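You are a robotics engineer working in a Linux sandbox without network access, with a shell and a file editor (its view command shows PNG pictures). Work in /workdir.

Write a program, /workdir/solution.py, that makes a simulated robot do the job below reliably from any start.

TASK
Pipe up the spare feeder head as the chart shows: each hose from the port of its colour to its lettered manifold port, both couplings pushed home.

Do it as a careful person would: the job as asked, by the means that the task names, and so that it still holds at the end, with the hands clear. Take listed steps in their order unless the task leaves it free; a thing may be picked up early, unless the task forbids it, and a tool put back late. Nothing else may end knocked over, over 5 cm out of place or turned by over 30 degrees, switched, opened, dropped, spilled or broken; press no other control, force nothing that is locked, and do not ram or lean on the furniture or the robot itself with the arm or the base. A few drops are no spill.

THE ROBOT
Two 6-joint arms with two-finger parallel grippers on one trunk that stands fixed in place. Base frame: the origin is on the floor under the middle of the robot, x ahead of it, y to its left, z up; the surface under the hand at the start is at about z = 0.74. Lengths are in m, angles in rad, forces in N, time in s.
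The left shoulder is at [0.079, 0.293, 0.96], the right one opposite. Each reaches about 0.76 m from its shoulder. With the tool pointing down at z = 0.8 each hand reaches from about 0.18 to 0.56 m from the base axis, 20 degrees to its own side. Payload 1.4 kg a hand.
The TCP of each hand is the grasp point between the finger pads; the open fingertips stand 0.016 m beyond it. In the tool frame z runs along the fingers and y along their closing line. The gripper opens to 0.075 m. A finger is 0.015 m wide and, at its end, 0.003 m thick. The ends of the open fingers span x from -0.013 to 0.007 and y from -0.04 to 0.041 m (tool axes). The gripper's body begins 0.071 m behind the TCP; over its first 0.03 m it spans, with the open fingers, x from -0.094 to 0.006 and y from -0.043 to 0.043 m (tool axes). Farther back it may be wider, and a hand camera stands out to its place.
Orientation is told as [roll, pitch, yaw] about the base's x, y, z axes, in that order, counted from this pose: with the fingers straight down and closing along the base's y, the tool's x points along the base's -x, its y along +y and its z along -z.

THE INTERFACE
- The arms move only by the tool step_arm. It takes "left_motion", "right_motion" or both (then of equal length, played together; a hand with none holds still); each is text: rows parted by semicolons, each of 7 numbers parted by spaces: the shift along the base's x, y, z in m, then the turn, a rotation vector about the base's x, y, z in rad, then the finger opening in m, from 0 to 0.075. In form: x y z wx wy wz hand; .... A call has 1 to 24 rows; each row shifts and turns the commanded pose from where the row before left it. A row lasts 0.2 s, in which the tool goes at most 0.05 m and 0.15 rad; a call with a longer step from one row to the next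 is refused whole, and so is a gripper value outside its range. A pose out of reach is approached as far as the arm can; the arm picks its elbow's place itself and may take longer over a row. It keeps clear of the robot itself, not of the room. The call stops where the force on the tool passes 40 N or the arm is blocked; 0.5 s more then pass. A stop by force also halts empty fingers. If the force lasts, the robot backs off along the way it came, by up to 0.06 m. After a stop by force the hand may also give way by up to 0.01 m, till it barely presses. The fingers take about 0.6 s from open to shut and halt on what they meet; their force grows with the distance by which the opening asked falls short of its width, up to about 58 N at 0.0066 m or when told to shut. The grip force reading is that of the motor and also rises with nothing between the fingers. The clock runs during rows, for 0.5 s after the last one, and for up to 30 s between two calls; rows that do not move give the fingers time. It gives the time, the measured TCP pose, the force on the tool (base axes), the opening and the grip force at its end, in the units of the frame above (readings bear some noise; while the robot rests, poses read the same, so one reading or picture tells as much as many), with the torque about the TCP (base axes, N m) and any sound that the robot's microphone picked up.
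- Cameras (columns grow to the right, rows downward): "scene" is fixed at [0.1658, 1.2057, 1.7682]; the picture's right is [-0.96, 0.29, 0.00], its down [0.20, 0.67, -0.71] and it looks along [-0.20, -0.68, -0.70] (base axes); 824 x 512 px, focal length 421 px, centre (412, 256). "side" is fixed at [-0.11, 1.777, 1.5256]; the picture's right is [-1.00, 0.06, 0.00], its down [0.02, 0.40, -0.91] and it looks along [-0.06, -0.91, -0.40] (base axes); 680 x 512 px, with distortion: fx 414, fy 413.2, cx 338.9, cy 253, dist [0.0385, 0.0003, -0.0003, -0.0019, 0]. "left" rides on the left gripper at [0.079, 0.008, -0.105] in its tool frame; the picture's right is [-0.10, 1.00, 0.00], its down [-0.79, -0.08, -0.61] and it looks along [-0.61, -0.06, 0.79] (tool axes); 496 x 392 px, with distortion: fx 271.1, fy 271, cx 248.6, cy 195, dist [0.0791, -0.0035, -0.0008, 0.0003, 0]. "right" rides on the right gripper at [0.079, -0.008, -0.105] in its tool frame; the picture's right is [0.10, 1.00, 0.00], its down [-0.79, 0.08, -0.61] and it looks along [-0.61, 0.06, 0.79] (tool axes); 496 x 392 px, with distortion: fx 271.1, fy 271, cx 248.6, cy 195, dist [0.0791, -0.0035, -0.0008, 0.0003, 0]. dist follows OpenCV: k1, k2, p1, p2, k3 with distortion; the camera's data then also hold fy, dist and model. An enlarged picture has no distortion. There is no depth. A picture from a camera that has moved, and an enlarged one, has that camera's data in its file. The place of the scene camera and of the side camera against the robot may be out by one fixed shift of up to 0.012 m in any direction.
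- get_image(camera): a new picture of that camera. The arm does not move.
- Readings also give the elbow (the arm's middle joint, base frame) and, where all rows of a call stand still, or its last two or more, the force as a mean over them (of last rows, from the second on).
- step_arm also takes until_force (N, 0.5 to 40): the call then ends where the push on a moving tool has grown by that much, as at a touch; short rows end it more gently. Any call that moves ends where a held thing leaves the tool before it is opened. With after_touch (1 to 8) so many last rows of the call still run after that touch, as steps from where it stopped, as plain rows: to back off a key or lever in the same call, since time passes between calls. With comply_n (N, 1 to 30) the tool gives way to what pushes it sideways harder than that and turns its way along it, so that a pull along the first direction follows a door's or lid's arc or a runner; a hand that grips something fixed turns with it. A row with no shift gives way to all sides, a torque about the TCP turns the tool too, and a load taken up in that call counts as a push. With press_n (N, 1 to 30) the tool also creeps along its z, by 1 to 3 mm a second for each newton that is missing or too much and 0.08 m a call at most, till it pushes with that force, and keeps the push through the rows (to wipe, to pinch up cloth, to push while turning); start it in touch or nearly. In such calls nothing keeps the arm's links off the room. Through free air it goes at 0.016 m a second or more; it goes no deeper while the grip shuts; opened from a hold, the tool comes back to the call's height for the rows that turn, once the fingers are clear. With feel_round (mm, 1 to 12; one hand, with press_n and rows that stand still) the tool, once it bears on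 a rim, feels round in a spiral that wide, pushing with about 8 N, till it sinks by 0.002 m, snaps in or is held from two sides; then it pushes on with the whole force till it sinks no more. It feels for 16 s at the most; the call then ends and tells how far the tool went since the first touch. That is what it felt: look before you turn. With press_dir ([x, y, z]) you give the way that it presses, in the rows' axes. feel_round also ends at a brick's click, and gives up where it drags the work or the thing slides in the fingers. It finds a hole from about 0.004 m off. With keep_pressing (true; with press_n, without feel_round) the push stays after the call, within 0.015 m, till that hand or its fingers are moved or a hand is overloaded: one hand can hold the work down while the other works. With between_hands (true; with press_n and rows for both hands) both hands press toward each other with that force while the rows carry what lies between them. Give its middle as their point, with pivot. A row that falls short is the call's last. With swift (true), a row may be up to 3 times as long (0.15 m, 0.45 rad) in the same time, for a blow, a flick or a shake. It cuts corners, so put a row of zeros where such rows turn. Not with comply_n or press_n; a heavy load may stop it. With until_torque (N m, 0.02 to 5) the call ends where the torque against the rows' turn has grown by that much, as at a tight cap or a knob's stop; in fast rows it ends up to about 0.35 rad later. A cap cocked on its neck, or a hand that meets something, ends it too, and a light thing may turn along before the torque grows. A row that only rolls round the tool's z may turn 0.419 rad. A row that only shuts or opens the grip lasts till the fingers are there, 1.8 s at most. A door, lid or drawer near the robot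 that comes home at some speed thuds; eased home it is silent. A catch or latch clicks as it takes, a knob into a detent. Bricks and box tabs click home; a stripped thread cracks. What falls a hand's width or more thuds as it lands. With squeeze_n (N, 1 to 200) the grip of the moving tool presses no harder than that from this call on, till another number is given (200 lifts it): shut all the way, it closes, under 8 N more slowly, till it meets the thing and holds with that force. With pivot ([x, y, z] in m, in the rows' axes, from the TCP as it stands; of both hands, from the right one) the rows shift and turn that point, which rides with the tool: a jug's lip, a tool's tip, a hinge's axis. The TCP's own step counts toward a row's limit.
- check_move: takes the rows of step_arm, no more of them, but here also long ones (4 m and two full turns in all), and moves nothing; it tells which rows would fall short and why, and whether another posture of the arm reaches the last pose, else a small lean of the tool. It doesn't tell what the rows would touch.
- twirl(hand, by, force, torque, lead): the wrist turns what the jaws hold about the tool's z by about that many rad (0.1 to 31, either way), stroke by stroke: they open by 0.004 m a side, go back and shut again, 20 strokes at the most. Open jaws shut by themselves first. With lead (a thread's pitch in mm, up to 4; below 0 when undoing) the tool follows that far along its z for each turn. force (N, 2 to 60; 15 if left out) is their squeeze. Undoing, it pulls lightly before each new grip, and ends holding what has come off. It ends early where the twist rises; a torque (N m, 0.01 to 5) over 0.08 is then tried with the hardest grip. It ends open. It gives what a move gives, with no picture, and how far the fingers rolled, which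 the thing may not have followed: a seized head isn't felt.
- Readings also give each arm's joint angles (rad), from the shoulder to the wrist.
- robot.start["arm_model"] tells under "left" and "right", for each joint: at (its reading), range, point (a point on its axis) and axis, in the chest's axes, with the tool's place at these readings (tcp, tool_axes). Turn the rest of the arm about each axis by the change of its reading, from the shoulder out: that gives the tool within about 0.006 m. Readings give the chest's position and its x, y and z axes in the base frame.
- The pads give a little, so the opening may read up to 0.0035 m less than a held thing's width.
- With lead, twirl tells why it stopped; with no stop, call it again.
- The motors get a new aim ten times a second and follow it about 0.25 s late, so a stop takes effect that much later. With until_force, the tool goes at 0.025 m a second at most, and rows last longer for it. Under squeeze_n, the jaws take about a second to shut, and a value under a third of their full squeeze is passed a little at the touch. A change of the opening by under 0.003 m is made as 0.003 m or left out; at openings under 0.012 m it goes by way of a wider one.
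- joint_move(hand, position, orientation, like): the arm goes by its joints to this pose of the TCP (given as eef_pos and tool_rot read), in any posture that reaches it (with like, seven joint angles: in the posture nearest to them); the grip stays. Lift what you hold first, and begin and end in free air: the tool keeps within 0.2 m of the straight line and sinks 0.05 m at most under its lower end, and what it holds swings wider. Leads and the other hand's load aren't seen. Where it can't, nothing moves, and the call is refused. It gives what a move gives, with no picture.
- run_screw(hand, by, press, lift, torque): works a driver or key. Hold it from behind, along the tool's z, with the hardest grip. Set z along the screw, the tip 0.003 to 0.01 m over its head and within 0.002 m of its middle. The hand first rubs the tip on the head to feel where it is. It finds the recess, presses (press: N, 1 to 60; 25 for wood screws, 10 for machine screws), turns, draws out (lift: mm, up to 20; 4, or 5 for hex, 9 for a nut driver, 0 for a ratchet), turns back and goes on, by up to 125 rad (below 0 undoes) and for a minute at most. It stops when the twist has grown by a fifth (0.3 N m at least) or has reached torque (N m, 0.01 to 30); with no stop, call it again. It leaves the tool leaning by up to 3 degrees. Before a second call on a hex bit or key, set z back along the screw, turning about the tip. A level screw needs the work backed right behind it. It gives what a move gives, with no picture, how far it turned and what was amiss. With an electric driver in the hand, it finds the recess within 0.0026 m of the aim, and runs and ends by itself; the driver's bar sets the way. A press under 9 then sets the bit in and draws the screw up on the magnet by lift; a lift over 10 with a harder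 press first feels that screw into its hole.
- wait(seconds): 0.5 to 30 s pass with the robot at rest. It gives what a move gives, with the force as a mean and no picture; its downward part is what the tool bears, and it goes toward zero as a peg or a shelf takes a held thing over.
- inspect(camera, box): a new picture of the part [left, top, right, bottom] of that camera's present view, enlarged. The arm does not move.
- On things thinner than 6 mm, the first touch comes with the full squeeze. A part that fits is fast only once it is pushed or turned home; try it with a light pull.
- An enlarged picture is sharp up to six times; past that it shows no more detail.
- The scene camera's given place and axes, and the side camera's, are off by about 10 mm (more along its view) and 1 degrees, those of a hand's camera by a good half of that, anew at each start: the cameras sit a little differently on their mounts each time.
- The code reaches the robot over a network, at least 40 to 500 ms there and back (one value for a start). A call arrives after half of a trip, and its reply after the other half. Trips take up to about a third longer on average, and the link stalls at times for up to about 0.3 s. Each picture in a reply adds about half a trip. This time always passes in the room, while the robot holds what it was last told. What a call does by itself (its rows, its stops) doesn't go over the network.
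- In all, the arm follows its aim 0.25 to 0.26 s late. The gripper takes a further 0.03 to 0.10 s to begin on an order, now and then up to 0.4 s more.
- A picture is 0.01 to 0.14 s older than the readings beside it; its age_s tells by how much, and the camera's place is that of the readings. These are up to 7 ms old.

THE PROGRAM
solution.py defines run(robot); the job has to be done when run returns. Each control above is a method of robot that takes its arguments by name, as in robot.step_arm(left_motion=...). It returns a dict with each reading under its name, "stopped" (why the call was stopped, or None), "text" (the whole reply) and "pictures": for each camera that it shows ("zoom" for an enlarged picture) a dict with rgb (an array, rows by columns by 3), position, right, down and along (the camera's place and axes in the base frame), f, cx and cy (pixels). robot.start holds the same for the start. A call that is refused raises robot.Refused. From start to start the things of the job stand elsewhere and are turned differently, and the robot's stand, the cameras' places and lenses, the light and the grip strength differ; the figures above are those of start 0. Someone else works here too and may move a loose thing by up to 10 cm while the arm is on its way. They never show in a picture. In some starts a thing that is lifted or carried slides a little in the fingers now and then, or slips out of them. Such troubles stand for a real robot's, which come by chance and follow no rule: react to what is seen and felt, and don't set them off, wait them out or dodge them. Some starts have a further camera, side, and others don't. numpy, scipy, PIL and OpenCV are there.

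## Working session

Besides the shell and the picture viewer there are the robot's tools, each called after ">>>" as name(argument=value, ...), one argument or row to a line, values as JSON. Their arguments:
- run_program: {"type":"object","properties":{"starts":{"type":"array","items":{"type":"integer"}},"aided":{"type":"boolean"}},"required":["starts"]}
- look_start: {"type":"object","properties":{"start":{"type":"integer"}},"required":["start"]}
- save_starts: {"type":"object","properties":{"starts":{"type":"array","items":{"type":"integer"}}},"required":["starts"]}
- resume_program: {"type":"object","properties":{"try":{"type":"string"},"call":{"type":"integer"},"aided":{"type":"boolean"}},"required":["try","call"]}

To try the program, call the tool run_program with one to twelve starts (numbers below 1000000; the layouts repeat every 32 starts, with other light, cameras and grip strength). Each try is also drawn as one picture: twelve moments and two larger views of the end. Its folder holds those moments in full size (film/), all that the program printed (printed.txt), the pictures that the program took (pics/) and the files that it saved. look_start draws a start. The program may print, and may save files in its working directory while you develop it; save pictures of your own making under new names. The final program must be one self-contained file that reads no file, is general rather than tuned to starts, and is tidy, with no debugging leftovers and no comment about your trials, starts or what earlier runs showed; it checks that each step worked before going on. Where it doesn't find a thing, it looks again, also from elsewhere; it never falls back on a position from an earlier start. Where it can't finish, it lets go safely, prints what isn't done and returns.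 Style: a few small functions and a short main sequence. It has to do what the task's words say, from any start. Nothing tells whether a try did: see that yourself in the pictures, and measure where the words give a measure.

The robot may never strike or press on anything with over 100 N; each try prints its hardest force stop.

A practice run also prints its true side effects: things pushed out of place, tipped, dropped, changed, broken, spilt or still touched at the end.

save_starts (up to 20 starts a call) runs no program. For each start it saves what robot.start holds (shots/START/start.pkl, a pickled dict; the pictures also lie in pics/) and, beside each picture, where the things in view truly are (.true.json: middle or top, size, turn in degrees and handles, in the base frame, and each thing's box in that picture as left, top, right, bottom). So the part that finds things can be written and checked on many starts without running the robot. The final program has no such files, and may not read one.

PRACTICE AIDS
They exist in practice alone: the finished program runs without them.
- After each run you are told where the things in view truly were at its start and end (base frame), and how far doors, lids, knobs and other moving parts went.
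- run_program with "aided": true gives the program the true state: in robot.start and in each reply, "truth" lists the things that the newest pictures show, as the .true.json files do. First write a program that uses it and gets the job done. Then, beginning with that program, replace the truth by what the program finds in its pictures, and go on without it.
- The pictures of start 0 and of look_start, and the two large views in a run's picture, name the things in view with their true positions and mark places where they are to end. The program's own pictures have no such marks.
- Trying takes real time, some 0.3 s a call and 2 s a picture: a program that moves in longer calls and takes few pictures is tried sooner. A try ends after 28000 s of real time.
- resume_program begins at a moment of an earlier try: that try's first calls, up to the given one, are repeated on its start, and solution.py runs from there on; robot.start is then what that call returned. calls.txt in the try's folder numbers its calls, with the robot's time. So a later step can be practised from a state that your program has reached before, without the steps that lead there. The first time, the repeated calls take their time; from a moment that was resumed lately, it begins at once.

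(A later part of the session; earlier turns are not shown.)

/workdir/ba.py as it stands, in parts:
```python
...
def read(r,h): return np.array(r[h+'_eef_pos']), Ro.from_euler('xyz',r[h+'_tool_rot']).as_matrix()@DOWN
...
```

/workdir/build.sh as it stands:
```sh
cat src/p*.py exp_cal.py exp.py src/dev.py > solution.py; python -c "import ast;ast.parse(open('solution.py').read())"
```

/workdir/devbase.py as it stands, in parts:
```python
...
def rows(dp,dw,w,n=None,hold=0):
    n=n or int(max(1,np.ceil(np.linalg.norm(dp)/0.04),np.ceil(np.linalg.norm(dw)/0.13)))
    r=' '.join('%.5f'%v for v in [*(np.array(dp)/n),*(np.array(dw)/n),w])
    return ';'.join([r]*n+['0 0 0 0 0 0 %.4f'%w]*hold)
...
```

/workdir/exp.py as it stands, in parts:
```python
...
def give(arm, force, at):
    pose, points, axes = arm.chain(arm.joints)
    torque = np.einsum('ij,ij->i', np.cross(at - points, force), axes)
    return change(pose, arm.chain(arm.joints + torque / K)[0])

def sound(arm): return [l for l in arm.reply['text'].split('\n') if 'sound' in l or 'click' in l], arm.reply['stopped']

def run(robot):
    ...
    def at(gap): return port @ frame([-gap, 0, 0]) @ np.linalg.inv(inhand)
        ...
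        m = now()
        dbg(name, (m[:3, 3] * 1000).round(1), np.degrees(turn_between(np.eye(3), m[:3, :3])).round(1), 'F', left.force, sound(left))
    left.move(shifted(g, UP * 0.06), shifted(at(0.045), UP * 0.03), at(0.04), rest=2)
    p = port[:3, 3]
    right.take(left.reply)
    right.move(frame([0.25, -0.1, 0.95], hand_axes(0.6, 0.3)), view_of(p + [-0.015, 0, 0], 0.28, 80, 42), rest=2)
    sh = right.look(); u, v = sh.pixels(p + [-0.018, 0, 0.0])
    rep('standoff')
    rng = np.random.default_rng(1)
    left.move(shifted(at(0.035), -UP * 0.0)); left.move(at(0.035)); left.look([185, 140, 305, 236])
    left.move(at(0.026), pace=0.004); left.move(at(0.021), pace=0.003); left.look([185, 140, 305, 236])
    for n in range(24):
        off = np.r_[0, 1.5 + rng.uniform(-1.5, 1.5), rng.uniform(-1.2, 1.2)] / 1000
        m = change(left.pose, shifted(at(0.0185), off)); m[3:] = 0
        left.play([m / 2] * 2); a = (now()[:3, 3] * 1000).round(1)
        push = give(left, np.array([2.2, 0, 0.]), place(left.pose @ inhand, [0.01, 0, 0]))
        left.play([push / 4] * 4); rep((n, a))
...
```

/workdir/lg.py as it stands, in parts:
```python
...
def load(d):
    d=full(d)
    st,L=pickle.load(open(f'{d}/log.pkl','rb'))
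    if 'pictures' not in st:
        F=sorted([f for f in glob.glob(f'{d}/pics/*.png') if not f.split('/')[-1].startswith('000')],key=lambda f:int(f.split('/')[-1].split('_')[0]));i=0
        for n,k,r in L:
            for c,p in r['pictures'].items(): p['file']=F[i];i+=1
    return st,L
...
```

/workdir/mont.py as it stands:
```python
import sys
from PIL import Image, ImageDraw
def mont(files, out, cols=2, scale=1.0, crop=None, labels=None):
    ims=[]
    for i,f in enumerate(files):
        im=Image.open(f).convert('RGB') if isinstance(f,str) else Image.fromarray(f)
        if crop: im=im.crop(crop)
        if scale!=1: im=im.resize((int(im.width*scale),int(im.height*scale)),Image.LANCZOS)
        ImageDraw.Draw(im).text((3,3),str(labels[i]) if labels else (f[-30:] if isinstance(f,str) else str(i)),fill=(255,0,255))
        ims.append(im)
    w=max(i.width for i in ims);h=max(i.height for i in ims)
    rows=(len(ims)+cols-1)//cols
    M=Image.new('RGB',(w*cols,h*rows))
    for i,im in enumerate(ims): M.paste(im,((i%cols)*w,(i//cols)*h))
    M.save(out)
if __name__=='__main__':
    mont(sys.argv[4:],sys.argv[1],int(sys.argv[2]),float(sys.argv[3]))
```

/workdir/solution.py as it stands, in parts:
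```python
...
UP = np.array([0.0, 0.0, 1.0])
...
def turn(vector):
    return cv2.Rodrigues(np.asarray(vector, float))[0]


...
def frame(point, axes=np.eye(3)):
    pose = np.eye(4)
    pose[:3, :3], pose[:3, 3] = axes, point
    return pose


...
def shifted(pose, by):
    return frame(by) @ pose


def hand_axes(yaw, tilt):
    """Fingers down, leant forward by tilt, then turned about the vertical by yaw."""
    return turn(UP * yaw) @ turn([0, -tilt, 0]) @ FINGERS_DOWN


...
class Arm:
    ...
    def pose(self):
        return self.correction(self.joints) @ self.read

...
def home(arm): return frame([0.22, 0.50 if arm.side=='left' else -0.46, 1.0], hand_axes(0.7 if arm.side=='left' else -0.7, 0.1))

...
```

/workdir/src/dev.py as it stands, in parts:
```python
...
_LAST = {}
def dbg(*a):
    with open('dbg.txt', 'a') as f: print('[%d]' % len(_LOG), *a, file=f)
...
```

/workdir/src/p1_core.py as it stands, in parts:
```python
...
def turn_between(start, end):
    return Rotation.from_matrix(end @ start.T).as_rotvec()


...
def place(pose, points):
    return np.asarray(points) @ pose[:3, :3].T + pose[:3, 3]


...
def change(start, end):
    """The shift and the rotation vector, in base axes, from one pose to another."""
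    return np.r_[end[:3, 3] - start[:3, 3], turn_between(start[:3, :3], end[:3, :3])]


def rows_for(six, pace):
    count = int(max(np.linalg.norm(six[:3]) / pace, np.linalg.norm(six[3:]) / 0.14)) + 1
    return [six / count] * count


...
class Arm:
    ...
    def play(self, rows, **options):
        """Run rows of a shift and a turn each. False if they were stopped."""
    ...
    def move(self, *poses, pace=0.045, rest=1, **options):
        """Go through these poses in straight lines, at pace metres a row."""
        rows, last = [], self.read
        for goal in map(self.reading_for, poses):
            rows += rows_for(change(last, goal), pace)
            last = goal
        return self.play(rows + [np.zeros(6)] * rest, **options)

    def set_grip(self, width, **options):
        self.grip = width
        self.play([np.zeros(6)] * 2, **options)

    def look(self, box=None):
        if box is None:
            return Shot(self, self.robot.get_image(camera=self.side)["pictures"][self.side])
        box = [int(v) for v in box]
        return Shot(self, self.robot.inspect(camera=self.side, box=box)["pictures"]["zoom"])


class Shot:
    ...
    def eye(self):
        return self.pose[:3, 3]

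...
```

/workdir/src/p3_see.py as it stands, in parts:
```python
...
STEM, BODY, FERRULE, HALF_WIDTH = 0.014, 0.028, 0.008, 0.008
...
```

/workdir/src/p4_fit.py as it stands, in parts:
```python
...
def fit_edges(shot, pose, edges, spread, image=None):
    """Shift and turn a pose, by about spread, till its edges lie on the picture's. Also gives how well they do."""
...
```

View /workdir/v/a.png

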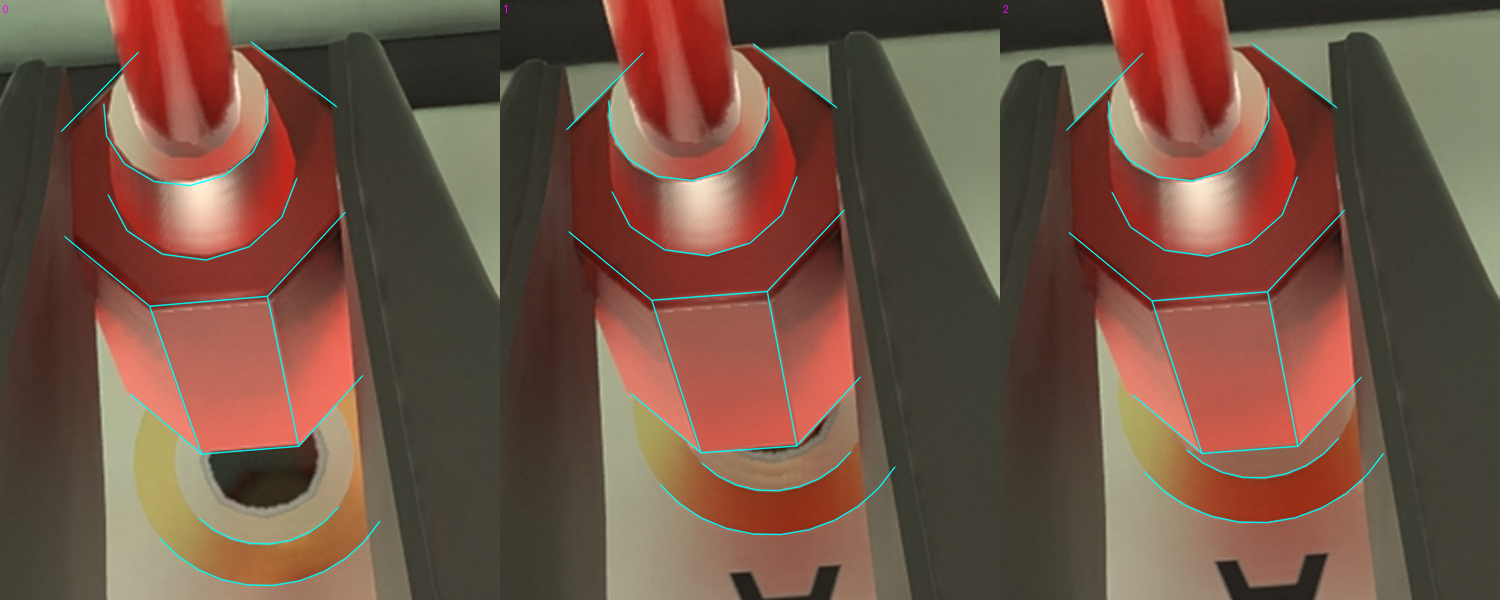

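```bash
cd /workdir
python - <<'EOF'
s=open('exp.py').read()
i=s.index("    rng = np")
s=s[:i]+'''    rings = np.concatenate([arc(0, .0075, 50, 8), arc(0, .011, 55, 10)])
    def sight(name):
        nonlocal inhand
        s = left.look([185, 140, 305, 236])
        c, f = fit_edges(s, s.tool @ inhand, HELD_EDGES, np.r_[.003, .0007, .002, np.radians([1, 6, 1])])
        p, g = fit_edges(s, port, rings, np.r_[1e-6, .002, .002, 1e-6, 1e-6, 1e-6])
        inhand = np.linalg.inv(s.tool) @ c
        tip = place(np.linalg.inv(p) @ c, [STEM, 0, 0])
        dbg(name, 'tip', (tip * 1000).round(1), np.degrees(turn_between(p[:3, :3], c[:3, :3])).round(1), 'inhand', (change(np.eye(4), hold @ inhand) * [1000, 1000, 1000, 57.3, 57.3, 57.3]).round(1), 'F', left.force, sound(left),
            [(t['centre'], t['tilt']) for t in _LAST['truth'] if t['name'] == 'red coupling' and t['centre'][2] > 0.76])
        return tip
    left.move(at(0.035)); left.move(at(0.035)); tip = sight('far')
    for x in (-0.006, -0.003, -0.0015):
        m = np.r_[np.array([x, 0, -0.001]) - tip, 0, 0, 0]
        left.play(rows_for(m, 0.002)); tip = sight(x)
    last = Z
    for F in (1.5, 3, 5, 7, 10, 13, 16, 19, 22):
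        new = give(left, np.array([F, 0, 0.]), place(left.pose @ inhand, [0.01, 0, 0]))
        fix = np.r_[0, 0, -tip[2] * 0.7, 0, 0, 0] if 1.5 < F < 7 else Z
        if not left.play(rows_for(new - last + fix, 0.003)): last = Z; sight('stopped'); break
        last = new
        tip = sight(('push', F))
        if tip[0] > 0.0125: break
    right.look([u - 40, v - 32, u + 40, v + 32])
    left.play(rows_for(-last, 0.01) + [Z]); sight('eased')
    pull = give(left, np.array([-4, 0, 0.]), place(left.pose @ inhand, [0.01, 0, 0]))
    left.play(rows_for(pull, 0.005) + [Z]); sight('pull')
    left.play(rows_for(-pull, 0.01) + [Z]); sight('eased')
    left.set_grip(0.035); sight('open'); right.look([u - 40, v - 32, u + 40, v + 32])
'''
open('exp.py','w').write(s)
EOF
sh build.sh
```

```text
(no output)
```

>>> resume_program(
  try="012_start14",
  call=36,
  aided=true,
)

```text
start 14: the program ran to its end; ended at 113 s after 37 calls; force stops 0; side effects: none; picture: runs/018_start14/film.png
truly, at the start (base frame, m): green hose middle [0.402, 0.536, 0.744]; green coupling middle [0.525, 0.569, 0.748], turned -89.0 degrees; green coupling middle [0.526, 0.509, 0.748], turned -89.0 degrees; red hose middle [0.295, 0.355, 0.744]; red coupling middle [0.423, 0.363, 0.748], turned -100.0 degrees; red coupling middle [0.412, 0.304, 0.748], turned -100.0 degrees; blue hose middle [0.625, 0.292, 0.744]; blue coupling middle [0.651, 0.168, 0.748], turned 178.0 degrees; blue coupling middle [0.591, 0.169, 0.748], turned 178.0 degrees; yellow hose middle [0.34, -0.167, 0.744]; yellow coupling middle [0.442, -0.09, 0.748], turned -67.0 degrees; yellow coupling middle [0.465, -0.145, 0.748], turned -67.0 degrees; white hose middle [0.569, -0.218, 0.744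]; white coupling middle [0.673, -0.144, 0.748], turned -68.0 degrees; white coupling middle [0.695, -0.199, 0.748], turned -68.0 degrees; end cone middle [0.483, -0.605, 0.751], turned -90.0 degrees
truly, at the end (base frame, m): green hose middle [0.402, 0.536, 0.744]; green coupling middle [0.525, 0.569, 0.748], turned -89.0 degrees; green coupling middle [0.526, 0.509, 0.748], turned -89.0 degrees; red hose middle [0.319, 0.295, 0.744]; red coupling middle [0.433, 0.362, 0.748], turned -76.0 degrees; red coupling middle [0.449, 0.268, 0.748], turned -87.0 degrees; blue hose middle [0.625, 0.292, 0.744]; blue coupling middle [0.651, 0.168, 0.748], turned 178.0 degrees; blue coupling middle [0.591, 0.169, 0.748], turned 178.0 degrees; yellow hose middle [0.34, -0.167, 0.744]; yellow coupling middle [0.442, -0.09, 0.748], turned -67.0 degrees; yellow coupling middle [0.465, -0.145, 0.748], turned -67.0 degrees; white hose middle [0.569, -0.218, 0.744]; white coupling middle [0.673, -0.144, 0.748], turned -68.0 degrees; white coupling middle [0.695, -0.199, 0.748], turned -68.0 degrees; hose chart middle [0.808, 0.155, 0.873], turned -94.0 degrees
```

```bash
cd /workdir && tail -n 19 runs/018_start14/dbg.txt | sed 's/array//;s/(\[\], None)//' | cut -c1-260;  python lg.py 018 50 80 5 0.6
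```

```text
[36] standoff [-43.4   0.   -1.7] [-0.4  0.3 -0.3] F [0.2 0.  0.7] 
[39] far tip [-17.8   0.4   1. ] [-0.   1.4  0.7] inhand [ 2.5 -0.   1.8 -0.3  1.2  0.4] F [-0.4 -0.1  0. ]  [([0.438, 0.262, 0.78], 90)]
[41] -0.006 tip [-2.3 -0.2  3.9] [0.3 0.7 0.6] inhand [ 3.9 -0.4  1.1 -0.1  0.7  0.2] F [-1.5  0.4  0.3]  [([0.452, 0.261, 0.78], 90)]
[43] -0.003 tip [-5.  -0.8 -4.9] [0.3 1.2 0.5] inhand [ 3.6  0.1  1.1 -0.2  0.7  0.1] F [0.7 1.  0.5]  [([0.45, 0.261, 0.774], 89)]
[45] -0.0015 tip [-2.1  0.6 -2.3] [0.4 1.6 0.8] inhand [ 3.  -0.   1.   0.   1.   0.2] F [-0.9  0.4 -0.6]  [([0.453, 0.263, 0.777], 89)]
[47] ('push', 1.5) tip [-1.4  0.7 -2.8] [0.4 1.5 0.8] inhand [ 3.3 -0.5  0.8  0.3  0.8  0.1] F [-1.8 -0.7 -0.7]  [([0.453, 0.263, 0.777], 89)]
[49] ('push', 3) tip [-0.7 -0.3  4.6] [0.4 1.2 0.7] inhand [ 3.3 -0.3  1.   0.3  0.8  0.2] F [-1.5 -0.3 -1.3]  [([0.453, 0.263, 0.777], 89)]
[51] ('push', 5) tip [-0.3  0.6 -2.3] [0.3 1.3 0.7] inhand [ 3.4 -0.3  1.2  0.2  0.7  0.2] F [-7.6  0.   0.1]  [([0.453, 0.263, 0.777], 89)]
[53] ('push', 7) tip [0.5 0.8 3.6] [0.4 0.8 0.4] inhand [ 3.9 -0.2  1.3  0.   0.8  0.2] F [-8.2  0.8  1. ]  [([0.453, 0.263, 0.777], 89)]
[55] ('push', 10) tip [1.9 0.9 3.3] [0.4 1.  0.6] inhand [3.9 0.1 1.  0.  0.7 0.3] F [-11.5  -0.2  -0.4]  [([0.453, 0.263, 0.777], 89)]
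[57] ('push', 13) tip [1.9 0.8 3.3] [0.8 1.  0.5] inhand [ 3.1 -0.2  1.1  0.4  0.7  0.1] F [-16.   -0.5   3.3]  [([0.453, 0.263, 0.777], 89)]
[59] ('push', 16) tip [3.6 0.8 2.7] [0.7 0.6 0.9] inhand [ 4.  -0.4  1.3  0.3  0.6  0.2] F [-14.8   0.1   1.7]  [([0.453, 0.263, 0.777], 89)]
[61] ('push', 19) tip [4.  0.8 2.4] [0.2 0.5 0.8] inhand [ 3.4 -0.5  1.   0.2  0.8  0.1] F [-17.4  -0.6   1.7]  [([0.453, 0.263, 0.777], 89)]
[63] ('push', 22) tip [4.6 0.5 2.3] [0.6 0.3 0.8] inhand [3.4 0.  1.1 0.1 0.9 0.1] F [-19.6   0.4  -2. ]  [([0.453, 0.263, 0.777], 89)]
[66] eased tip [2.6 0.  0.5] [ 0.4 -2.6  0.3] inhand [ 4.9 -0.4  2.   0.2 -2.6 -0.1] F [-4.   0.   5.5]  [([0.456, 0.262, 0.779], 93)]
[68] pull tip [-15.7   1.4  -6.3] [ 0.6  0.8 -0.2] inhand [ 4.3 -0.5  2.3  0.  -3.4 -0.3] F [-1.  -0.5 -0.4]  [([0.438, 0.264, 0.769], 90)]
[70] eased tip [-2.4  0.6 -2.1] [ 0.2 -2.5  0.1] inhand [ 3.5 -0.2  3.1 -0.  -3.4 -0.2] F [ 0.7 -0.4 -0.9]  [([0.452, 0.263, 0.776], 93)]
[72] open tip [-2.4  1.   3.3] [  0.1 -18.9  -0.4] inhand [  3.9   0.4   0.8   0.  -19.7  -0.7] F [ 0.7 -0.4 -0.2]  []
[73] real 101 cpu 13
```

View /workdir/v/a.png

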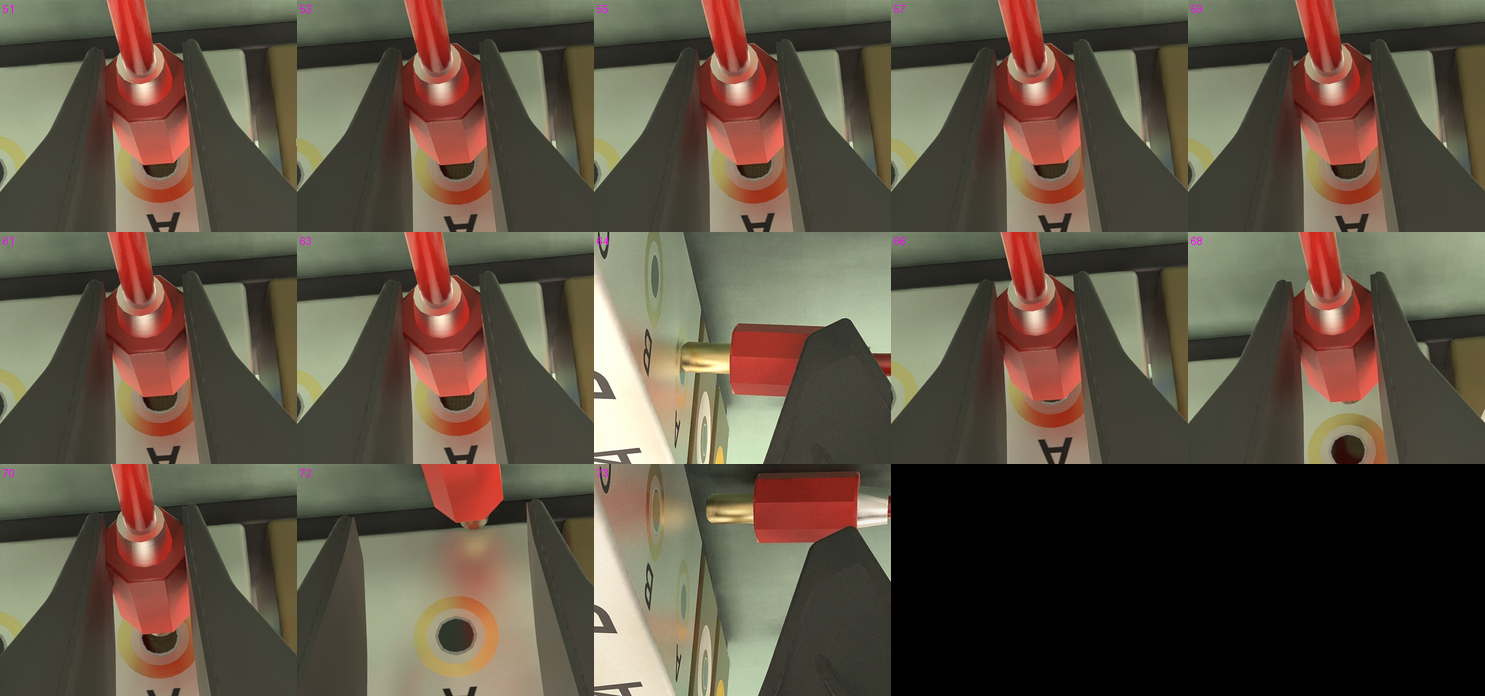

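```bash
cd /workdir && python - <<'EOF'
s=open('exp.py').read()
s=s.replace("rings = np.concatenate([arc(0, .0075, 50, 8), arc(0, .011, 55, 10)])","rings = np.concatenate([arc(0, .0075, 150, 16), arc(0, .0044, 180, 16)])")
s=s.replace("nonlocal inhand","nonlocal inhand, port")
s=s.replace("        p, g = fit_edges(s, port, rings, np.r_[1e-6, .002, .002, 1e-6, 1e-6, 1e-6])","        p = port = fit_edges(s, port, rings, np.r_[1e-6, .002, .002, 1e-6, 1e-6, 1e-6])[0] if name == 'far' else port")
s=s.replace("left.move(at(0.035)); left.move(at(0.035)); tip","left.move(at(0.048)); left.move(at(0.046)); tip")
s=s.replace("for x in (-0.006, -0.003, -0.0015):","for x in (-0.010, -0.005, -0.003):").replace("np.array([x, 0, -0.001])","np.array([x, 0, 0.0])")
s=s.replace("if 1.5 < F < 7 else Z","if False else Z").replace("(1.5, 3, 5, 7, 10, 13, 16, 19, 22)","(2, 4, 6, 8, 10, 12, 14, 16, 18, 20, 22)").replace("tip[0] > 0.0125","sound(left)[0] or tip[0] > 0.017")
open('exp.py','w').write(s)
EOF
sh build.sh
```

```text
(no output)
```

>>> resume_program(
  try="012_start14",
  call=36,
  aided=true,
)

```text
start 14: the program ran to its end; ended at 115 s after 41 calls; force stops 0; side effects: none; picture: runs/019_start14/film.png
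truly, at the start (base frame, m): green hose middle [0.402, 0.536, 0.744]; green coupling middle [0.525, 0.569, 0.748], turned -89.0 degrees; green coupling middle [0.526, 0.509, 0.748], turned -89.0 degrees; red hose middle [0.295, 0.355, 0.744]; red coupling middle [0.423, 0.363, 0.748], turned -100.0 degrees; red coupling middle [0.412, 0.304, 0.748], turned -100.0 degrees; blue hose middle [0.625, 0.292, 0.744]; blue coupling middle [0.651, 0.168, 0.748], turned 178.0 degrees; blue coupling middle [0.591, 0.169, 0.748], turned 178.0 degrees; yellow hose middle [0.34, -0.167, 0.744]; yellow coupling middle [0.442, -0.09, 0.748], turned -67.0 degrees; yellow coupling middle [0.465, -0.145, 0.748], turned -67.0 degrees; white hose middle [0.569, -0.218, 0.744]; white coupling middle [0.673, -0.144, 0.748], turned -68.0 degrees; white coupling middle [0.695, -0.199, 0.748], turned -68.0 degrees; end cone middle [0.483, -0.605, 0.751], turned -90.0 degrees
truly, at the end (base frame, m): green hose middle [0.402, 0.536, 0.744]; green coupling middle [0.525, 0.569, 0.748], turned -89.0 degrees; green coupling middle [0.526, 0.509, 0.748], turned -89.0 degrees; red hose middle [0.322, 0.29, 0.744]; red coupling middle [0.445, 0.323, 0.748], turned -91.0 degrees; red coupling middle [0.447, 0.263, 0.748], turned -89.0 degrees; blue hose middle [0.625, 0.292, 0.744]; blue coupling middle [0.651, 0.168, 0.748], turned 178.0 degrees; blue coupling middle [0.591, 0.169, 0.748], turned 178.0 degrees; yellow hose middle [0.34, -0.167, 0.744]; yellow coupling middle [0.442, -0.09, 0.748], turned -67.0 degrees; yellow coupling middle [0.465, -0.145, 0.748], turned -67.0 degrees; white hose middle [0.569, -0.218, 0.744]; white coupling middle [0.673, -0.144, 0.748], turned -68.0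 degrees; white coupling middle [0.695, -0.199, 0.748], turned -68.0 degrees; hose chart middle [0.808, 0.155, 0.873], turned -94.0 degrees
```

```bash
cd /workdir && tail -n 21 runs/019_start14/dbg.txt | sed 's/array//;s/(\[\], None)//' | cut -c1-260;  python lg.py 019 50 80 5 0.6
```

```text
[36] standoff [-43.4   0.   -1.7] [-0.4  0.3 -0.3] F [0.2 0.  0.7] 
[39] far tip [-29.    0.2   2.2] [-0.3  1.1  0.6] inhand [ 1.9  0.1  2.1 -0.3  1.4  0.4] F [ 0.4 -0.2 -0.9]  [([0.427, 0.262, 0.78], 90)]
[41] -0.01 tip [-5.2  0.4  2.4] [ 0.1 -0.2  0.6] inhand [ 4.2 -0.5  1.   0.   0.6  0.1] F [-1.5  0.2  0.3]  [([0.449, 0.262, 0.782], 91)]
[43] -0.005 tip [-5.5 -0.3 -0.1] [0.1 0.1 0.5] inhand [ 4.3 -0.1  1.1 -0.   0.6  0.2] F [-1.2  1.3  0.9]  [([0.449, 0.262, 0.78], 90)]
[45] -0.003 tip [-1.7  0.1  0.5] [ 0.3 -0.1  0.6] inhand [ 4.5 -0.1  0.6  0.1  0.6  0.2] F [-1.3  0.7 -0.1]  [([0.452, 0.262, 0.78], 90)]
[47] ('push', 2) tip [1.2 0.9 1.5] [ 0.3 -0.6  0.8] inhand [ 4.  -0.3  1.2  0.1  0.6  0.3] F [-0.8 -1.2 -0.1]  [([0.455, 0.262, 0.78], 91)]
[49] ('push', 4) tip [2.1 1.3 1.4] [ 0.1 -0.5  0.8] inhand [ 4.2 -0.   0.5 -0.1  0.9  0.2] F [-2.  -0.9 -3.5]  [([0.455, 0.262, 0.78], 90)]
[51] ('push', 6) tip [1.3 1.2 2.5] [-0.   0.1  0.9] inhand [ 2.9 -0.1  1.3 -0.2  1.6  0.2] F [-2.2 -0.3 -4.5]  [([0.455, 0.262, 0.78], 90)]
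[53] ('push', 8) tip [1.6 0.7 2.8] [-0.2  0.   0.9] inhand [ 2.3  0.1  0.7 -0.4  1.9  0.3] F [-3.2 -0.3 -5.8]  [([0.455, 0.262, 0.78], 90)]
[55] ('push', 10) tip [2.4 1.2 3.7] [-0.4  0.4  0.9] inhand [ 2.5 -0.2  1.1 -0.5  2.2  0.3] F [-6.6  0.9 -6. ]  [([0.455, 0.262, 0.78], 90)]
[57] ('push', 12) tip [2.8 1.3 3.5] [-0.4  0.6  0.8] inhand [ 2.5 -0.3  0.7 -0.6  2.4  0.3] F [-9.2 -0.8 -5.4]  [([0.455, 0.262, 0.78], 90)]
[59] ('push', 14) tip [3.6 1.  4.4] [-0.   0.7  0.8] inhand [ 2.5 -0.3  1.1 -0.4  2.7  0.2] F [-7.1 -0.6 -4.8]  [([0.455, 0.262, 0.78], 89)]
[61] ('push', 16) tip [5.9 1.7 4.5] [-0.3  3.3  0.9] inhand [ 2.  -0.4 -0.3 -0.3  6.   0.2] F [-9.4 -0.2 -7.2]  [([0.457, 0.262, 0.782], 87)]
[63] ('push', 18) tip [5.8 2.  5.3] [0.4 5.7 1. ] inhand [ 1.  -0.  -0.9  0.1  8.8  0.1] F [-12.    0.6  -5.3]  [([0.458, 0.262, 0.782], 84)]
[65] ('push', 20) tip [6.6 1.5 5.6] [0.6 7.6 0.9] inhand [ 0.8 -0.6 -1.7  0.3 11.1 -0.1] F [-12.5   0.8  -3.6]  [([0.458, 0.262, 0.783], 82)]
[67] ('push', 22) tip [6.8 1.6 5.7] [0.2 9.6 0.9] inhand [-0.1 -0.3 -2.9  0.1 13.5  0. ] F [-14.9   0.2  -5.9]  [([0.458, 0.262, 0.784], 80)]
[70] eased tip [-0.5  0.4  0.1] [ 0.2 10.   0.1] inhand [ 0.1 -0.1 -2.2  0.1 11.8 -0.2] F [-3.9  0.   8.1]  [([0.457, 0.262, 0.784], 81)]
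[72] pull tip [-23.1   2.4 -14.3] [ 0.2 10.7  0.2] inhand [ 1.5 -0.  -1.5 -0.6  7.3  0.1] F [-1.   0.4  0.6]  [([0.433, 0.265, 0.769], 80)]
[74] eased tip [-8.1  1.6 -4.8] [0.1 7.5 0.2] inhand [-0.5 -0.2 -0.5 -0.4  7.7 -0.1] F [-0.3  1.3 -0.3]  [([0.449, 0.263, 0.776], 83)]
[76] open tip [-11.2   2.2   1.1] [ -2.  -14.3   0.4] inhand [ -3.7  -0.1  -0.1  -2.3 -14.1   0.1] F [-0.8 -0.1  0.8]  []
[77] real 108 cpu 13
```

View /workdir/v/a.png

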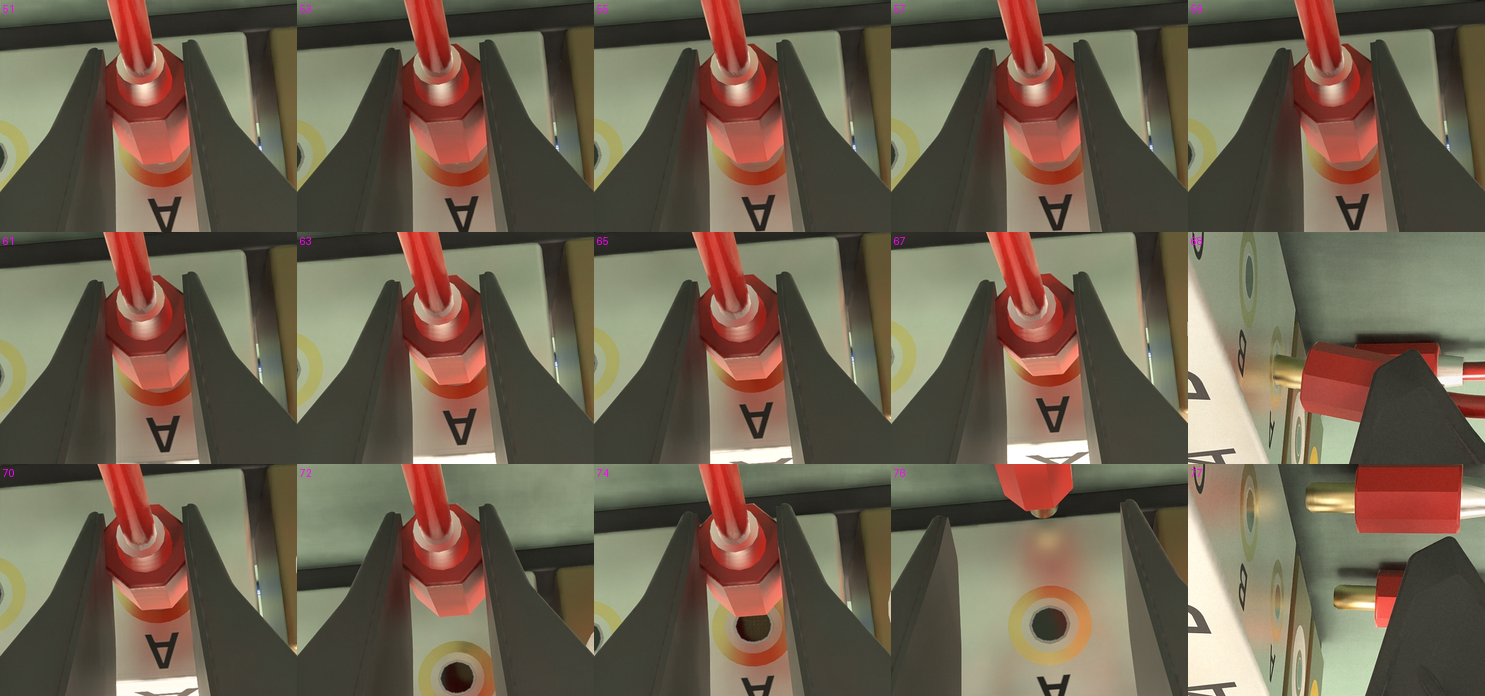

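```bash
cd /workdir
python - <<'EOF'
s=open('exp.py').read()
i=s.index("    last = Z\n");j=s.index("    right.look([u - 40, v - 32, u + 40, v + 32])\n    left.play(rows_for(-last")
s=s[:i]+'''    last, F, ahead, depth, inhand0 = Z, 0, tip[0], tip[0], inhand
    for n in range(24):
        new = give(left, np.array([F, 0, 0.]), place(left.pose @ inhand, [0.01, 0, 0]))
        step = max(0, depth + 0.002 - ahead); ahead += step
        fix = np.r_[step, 0, 0.00025 * np.clip(left.force[2], -4, 4), 0, 0, 0]
        if not left.play(rows_for(new - last + fix, 0.003)): last = Z; sight('stopped'); break
        last = new
        before, depth = depth, place(np.linalg.inv(port) @ left.pose @ inhand0, [STEM, 0, 0])[0] - 0.00027 * F
        sight((F, round(ahead * 1000, 1), round(depth * 1000, 1)))
        if sound(left)[0]: break
        if depth - before < 0.001: F += 2
        if F > 22: break
'''+s[j:]
s=s.replace("round(ahead * 1000, 1), round(depth * 1000, 1)","'%.1f %.1f' % (ahead * 1000, depth * 1000)")
open('exp.py','w').write(s)
EOF
sh build.sh
```

```text
(no output)
```

>>> resume_program(
  try="012_start14",
  call=36,
  aided=true,
)

```text
start 14: the program ran to its end; ended at 122 s after 51 calls; force stops 0; side effects: none; picture: runs/020_start14/film.png
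truly, at the start (base frame, m): green hose middle [0.402, 0.536, 0.744]; green coupling middle [0.525, 0.569, 0.748], turned -89.0 degrees; green coupling middle [0.526, 0.509, 0.748], turned -89.0 degrees; red hose middle [0.295, 0.355, 0.744]; red coupling middle [0.423, 0.363, 0.748], turned -100.0 degrees; red coupling middle [0.412, 0.304, 0.748], turned -100.0 degrees; blue hose middle [0.625, 0.292, 0.744]; blue coupling middle [0.651, 0.168, 0.748], turned 178.0 degrees; blue coupling middle [0.591, 0.169, 0.748], turned 178.0 degrees; yellow hose middle [0.34, -0.167, 0.744]; yellow coupling middle [0.442, -0.09, 0.748], turned -67.0 degrees; yellow coupling middle [0.465, -0.145, 0.748], turned -67.0 degrees; white hose middle [0.569, -0.218, 0.744]; white coupling middle [0.673, -0.144, 0.748], turned -68.0 degrees; white coupling middle [0.695, -0.199, 0.748], turned -68.0 degrees; end cone middle [0.483, -0.605, 0.751], turned -90.0 degrees
truly, at the end (base frame, m): green hose middle [0.402, 0.536, 0.744]; green coupling middle [0.525, 0.569, 0.748], turned -89.0 degrees; green coupling middle [0.526, 0.509, 0.748], turned -89.0 degrees; red hose middle [0.334, 0.287, 0.752]; red coupling middle [0.438, 0.368, 0.748], turned -69.0 degrees; red coupling middle [0.467, 0.262, 0.779], turned -90.0 degrees; blue hose middle [0.625, 0.292, 0.744]; blue coupling middle [0.651, 0.168, 0.748], turned 178.0 degrees; blue coupling middle [0.591, 0.169, 0.748], turned 178.0 degrees; yellow hose middle [0.34, -0.167, 0.744]; yellow coupling middle [0.442, -0.09, 0.748], turned -67.0 degrees; yellow coupling middle [0.465, -0.145, 0.748], turned -67.0 degrees; white hose middle [0.569, -0.218, 0.744]; white coupling middle [0.673, -0.144, 0.748], turned -68.0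 degrees; white coupling middle [0.695, -0.199, 0.748], turned -68.0 degrees; hose chart middle [0.808, 0.155, 0.873], turned -94.0 degrees
```

```bash
cd /workdir && tail -n +14 runs/020_start14/dbg.txt | sed 's/array//;s/(\[\], None)//' | cut -c1-260
```

```text
[39] far tip [-29.1   0.3   2.2] [-0.3  1.1  0.6] inhand [ 1.8 -0.   2.1 -0.4  1.5  0.4] F [ 0.5 -0.2 -0.8]  [([0.427, 0.262, 0.78], 90)]
[41] -0.01 tip [-5.6  0.3  2.9] [ 0.  -0.1  0.6] inhand [ 4.1 -0.4  1.1 -0.1  0.7  0.1] F [-1.5  0.2  0.3]  [([0.449, 0.261, 0.782], 91)]
[43] -0.005 tip [-6.8  0.3 -0.7] [0.2 0.5 0.6] inhand [ 3.6 -0.1  1.1  0.   0.8  0.2] F [-0.9  1.2  0.9]  [([0.448, 0.261, 0.779], 90)]
[45] -0.003 tip [-0.8 -0.3  0.6] [-0.1 -0.1  0.5] inhand [ 4.2 -0.1  0.7 -0.2  0.6  0.1] F [-1.1  0.6 -0.2]  [([0.453, 0.261, 0.78], 90)]
[47] (0, '1.2 0.7') tip [ 0.6 -0.1  0.4] [ 0.  -0.   0.6] inhand [ 4.1 -0.4  1.  -0.2  0.6  0.2] F [-1.6 -0.5  1. ]  [([0.455, 0.261, 0.78], 90)]
[49] (0, '2.7 1.0') tip [ 0.8  0.5 -0.1] [-0.1  0.4  0.6] inhand [ 4.  -0.2  0.9 -0.3  0.7  0.2] F [-1.7 -0.3  0.9]  [([0.455, 0.262, 0.78], 90)]
[51] (2, '3.0 1.6') tip [2.  0.6 0.8] [0.3 0.2 0.7] inhand [ 4.1 -0.2  0.9 -0.1  0.6  0.2] F [-2.5 -0.2  0.3]  [([0.456, 0.262, 0.78], 90)]
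[53] (4, '3.6 2.8') tip [3.6 0.3 1.2] [ 0.5 -0.2  0.7] inhand [ 3.9 -0.5  0.7  0.   0.4  0.2] F [-3.  0.  0.]  [([0.457, 0.262, 0.78], 90)]
[55] (4, '4.8 3.1') tip [4.  0.6 1.2] [ 0.3 -0.1  0.7] inhand [ 4.  -0.5  0.8 -0.2  0.4  0.1] F [-6.2 -0.8  0.3]  [([0.457, 0.262, 0.78], 90)]
[57] (6, '5.1 6.1') tip [7.8 0.4 1.5] [ 0.3 -0.3  0.8] inhand [ 4.3 -0.3  0.6 -0.1  0.4  0.1] F [-3.3  0.1 -1.6]  [([0.46, 0.262, 0.78], 90)]
[59] (6, '8.1 7.1') tip [8.8 0.7 1.4] [ 0.4 -0.1  0.8] inhand [ 4.3 -0.1  0.9 -0.1  0.5  0.1] F [-8.4  1.   3.3]  [([0.461, 0.262, 0.78], 90)]
[61] (8, '9.1 7.3') tip [9.6 1.6 2.2] [ 0.6 -0.2  0.9] inhand [ 4.3 -0.2  1.1 -0.   0.4  0.1] F [-5.3 -0.2 -3.5]  [([0.461, 0.262, 0.78], 90)]
[63] (10, '9.3 7.7') tip [10.2  0.8  2. ] [ 0.6 -0.5  0.8] inhand [ 4.  -0.6  1.   0.2  0.4  0.2] F [-9.6  0.   3. ]  [([0.462, 0.262, 0.78], 90)]
[65] (12, '9.7 8.1') tip [11.2  1.4  3. ] [ 0.6 -0.3  0.9] inhand [4.1 0.  1.  0.1 0.4 0.3] F [-10.2   0.3  -0.2]  [([0.462, 0.262, 0.78], 90)]
[67] (14, '10.1 8.9') tip [12.5  2.   3.3] [ 0.3 -0.4  1. ] inhand [ 4.  -0.2  1.  -0.1  0.4  0.2] F [-12.1  -0.1   1.2]  [([0.462, 0.262, 0.78], 90)]
[69] (16, '10.9 8.9') tip [13.   2.2  3.9] [ 0.4 -0.4  0.9] inhand [ 4.1 -0.3  1.1  0.   0.3  0.2] F [-14.8  -1.1  -0.5]  [([0.462, 0.262, 0.78], 90)]
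[71] (18, '10.9 9.2') tip [13.9  1.9  4.2] [ 0.6 -0.5  1. ] inhand [ 4.  -0.3  1.1  0.   0.5  0.1] F [-14.7   0.8  -3.1]  [([0.463, 0.262, 0.78], 90)]
[73] (20, '11.2 9.3') tip [14.1  2.3  4.8] [ 0.5 -0.5  1.1] inhand [ 3.7 -0.   1.1  0.1  0.7  0.3] F [-14.9   0.2  -2.8]  [([0.463, 0.262, 0.78], 90)]
[75] (22, '11.3 12.9') tip [17.4  2.3  5.1] [0.2 1.6 1.1] inhand [ 2.7 -0.2  0.5 -0.3  3.8  0.1] F [-13.9   0.   -6.8]  [([0.467, 0.262, 0.781], 88)]
[77] (22, '14.9 13.3') tip [17.5  2.1  4.9] [-0.   1.7  1.1] inhand [ 2.5 -0.2  0.7 -0.6  3.9  0.1] F [-21.6   1.3   0.2]  [([0.467, 0.262, 0.781], 88)]
[80] eased tip [13.3  1.3 -0.7] [-0.1 -1.3  0.4] inhand [ 4.7 -0.1  1.1 -0.4 -1.  -0.1] F [-5.1  0.3  9. ]  [([0.467, 0.262, 0.779], 92)]
[82] pull tip [12.   0.1 -1.2] [ 0.1 -1.9 -0.1] inhand [ 4.6 -0.3  1.9 -0.2 -2.3 -0.2] F [-3.6  0.3  9.9]  [([0.467, 0.262, 0.779], 93)]
[84] eased tip [13.1  0.5 -0. ] [ 0.5 -2.2  0.1] inhand [ 4.5 -0.4  1.9  0.1 -2.4 -0.1] F [-4.4  1.   5.8]  [([0.467, 0.262, 0.779], 93)]
[86] open tip [11.5  0.5  0.8] [ 0.3 -0.9  0.2] inhand [ 2.9 -0.3  2.5 -0.1 -0.9 -0. ] F [ 0.   0.7 -0.1]  [([0.467, 0.262, 0.779], 92)]
[87] real 122 cpu 13
```

```bash
cd /workdir && python - <<'EOF'
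from lg import *
st,L=load('020')
for i in (73,75): print(i+1,L[i][0],{k:v for k,v in L[i][2].items() if k not in('pictures','truth','text') and not k.startswith('right') and not k.startswith('chest')}); print(L[i][2]['text'][:200], '...', L[i][2]['text'][-300:])
st,L=load('012')
print(L[81][1]); print(L[80][2]['left_joint angles'],L[81][2]['left_joint angles'])
EOF
python lg.py 020 75 90 4 0.7
```

```text
74 step_arm {'stopped': None, 'time': 109.5, 'left_eef_pos': [0.4523, 0.2623, 0.7944], 'left_tool_rot': [0.031, -0.585, 0.016], 'left_force': [-13.9, 0.0, -6.8], 'left_moment': [0.02, 0.38, -0.01], 'left_width': 0.016, 'left_finger_force': 50.0, 'left_joint angles': [0.129, 0.412, 0.0, 2.208, -0.054, 1.682, 0.12], 'left_elbow': [0.185, 0.2842, 1.202], "left joints allow a turn about the tool's z of": [1.047, -1.92], 'heard': 'snap'}
time: 109.5
left_eef_pos: [0.4523, 0.2623, 0.7944]
left_tool_rot: [0.031, -0.585, 0.016]
left_force: [-13.9, 0.0, -6.8]
left_moment: [0.02, 0.38, -0.01]
left_width: 0.016
left_finger_force: 50.0
left_ ...  35.9
right_joint angles: [0.771, 0.878, 0.0, 1.052, 0.555, 1.15, -0.475]
right_elbow: [0.22, -0.145, 1.1293]
left joints allow a turn about the tool's z of: [1.047, -1.92]
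chest position: [-0.0001, -0.0, 0.96]
chest axes: [[1.0, 0.0, 0.0002], [0.0, 1.0, -0.0001], [-0.0002, 0.0001, 1.0]]
heard: snap
76 step_arm {'stopped': None, 'time': 110.8, 'left_eef_pos': [0.4527, 0.2621, 0.7941], 'left_tool_rot': [0.033, -0.585, 0.016], 'left_force': [-21.6, 1.3, 0.2], 'left_moment': [-0.01, 0.12, -0.03], 'left_width': 0.016, 'left_finger_force': 50.2, 'left_joint angles': [0.129, 0.414, 0.0, 2.206, -0.054, 1.682, 0.122], 'left_elbow': [0.185, 0.2842, 1.202], "left joints allow a turn about the tool's z of": [1.047, -1.92]}
time: 110.8
left_eef_pos: [0.4527, 0.2621, 0.7941]
left_tool_rot: [0.033, -0.585, 0.016]
left_force: [-21.6, 1.3, 0.2]
left_moment: [-0.01, 0.12, -0.03]
left_width: 0.016
left_finger_force: 50.2
left_ ... ht_finger_force: 35.8
right_joint angles: [0.771, 0.878, 0.0, 1.052, 0.555, 1.15, -0.475]
right_elbow: [0.22, -0.145, 1.1293]
left joints allow a turn about the tool's z of: [1.047, -1.92]
chest position: [-0.0003, -0.0001, 0.96]
chest axes: [[1.0, 0.0, 0.0004], [0.0, 1.0, 0.0], [-0.0004, 0.0, 1.0]]
{'left_motion': '0.00334 -0.00010 0.00362 -0.00138 -0.01835 0.00111 0.00000;0.00334 -0.00010 0.00362 -0.00138 -0.01835 0.00111 0.00000;0.00334 -0.00010 0.00362 -0.00138 -0.01835 0.00111 0.00000;0.00000 0.00000 0.00000 0.00000 0.00000 0.00000 0.00000'}
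[0.133, 0.382, 0.0, 2.244, -0.038, 1.677, 0.124] [0.136, 0.386, 0.0, 2.244, 0.002, 1.676, 0.124]
```

View /workdir/v/a.png

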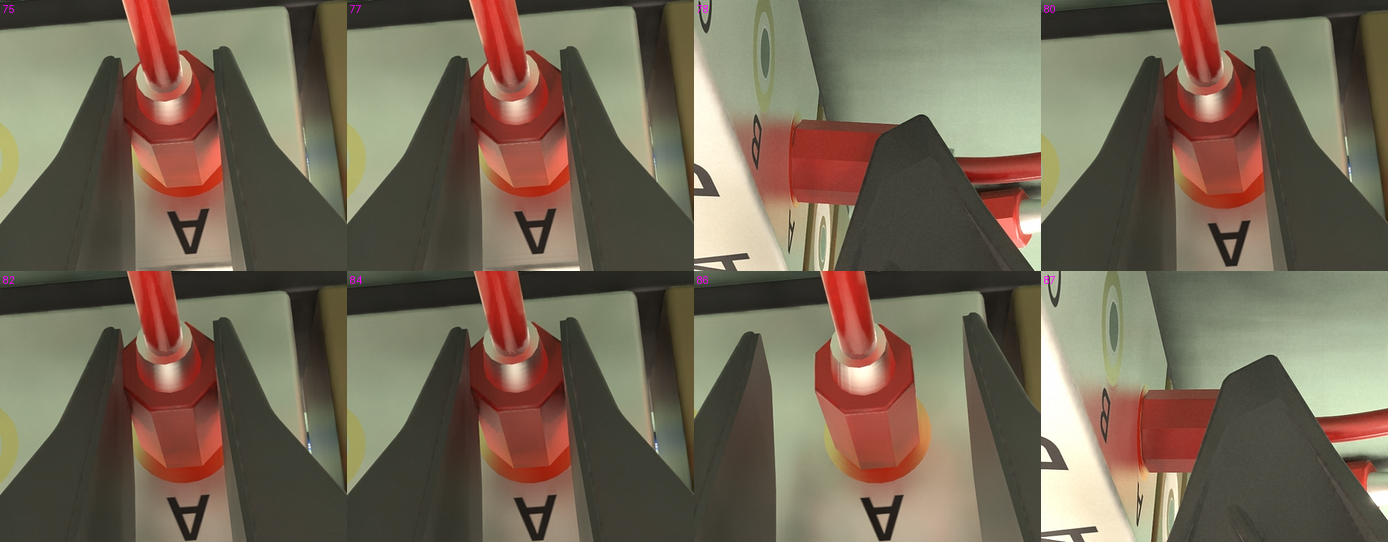

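```bash
cd /workdir
cp exp.py exp_push.py
python - <<'EOF'
s=open('exp.py').read()
j=s.index("    right.look([u - 40, v - 32, u + 40, v + 32])\n    left.play(rows_for(-last")
s=s[:j]+'''    for F in (24, 26, 28, 30, 32, 34):
        new = give(left, np.array([F, 0, 0.]), place(left.pose @ inhand, [0.01, 0, 0]))
        ok = left.play(rows_for(new - last + np.r_[0, 0, 0.00025 * np.clip(left.force[2], -4, 4), 0, 0, 0], 0.003)); last = new
        dbg(F, left.force, left.reply['stopped'], new)
        if not ok: last = Z; break
    left.play(rows_for(-last, 0.01) + [Z]); left.set_grip(0.035)
    right.move(frame([0.25, -0.1, 0.95], hand_axes(0.6, 0.3)), home(right))
    left.move(shifted(left.pose, [-0.01, 0, 0.06]))
    def state(name, pic=True):
        r = robot.inspect(camera='scene', box=[100, 190, 400, 430]) if pic else robot.get_image(camera='scene')
        dbg(name, left.pose[:3, 3].round(3), left.width, [(t['name'][0], t['centre'], round((t['yaw'] + 270) % 360 - 180), t.get('tilt')) for t in r['truth'] if t['name'] == 'green coupling'])
    c = frame([0.526, 0.509, 0.748], turn(UP * np.radians(1))) @ frame([0.006, -0.001, 0])
    g = c @ hold
    left.move(shifted(g, UP * 0.1), shifted(g, UP * 0.04), rest=2)
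    left.move(shifted(g, UP * 0.006), pace=0.012, rest=1)
    left.move(g)
    left.set_grip(0.0)
    def go(x, y, z, yaw=0, pace=0.03): left.move(frame([x, y, z], hand_axes(np.radians(yaw), np.radians(30))), pace=pace); state((x, y, z))
    go(0.5, 0.5, 0.82); go(0.48, 0.5, 0.92); go(0.45, 0.48, 1.02); go(0.42, 0.48, 1.12); go(0.40, 0.48, 1.22)
    go(0.40, 0.48, 1.12); go(0.38, 0.44, 1.02); go(0.38, 0.38, 0.92); go(0.40, 0.30, 0.84)
    for y in (0.22, 0.15, 0.08, 0.0): go(0.40, y, 0.83)
'''
open('exp.py','w').write(s)
EOF
sh build.sh;  echo "020_start14 77" > replay.txt
```

```text
(no output)
```

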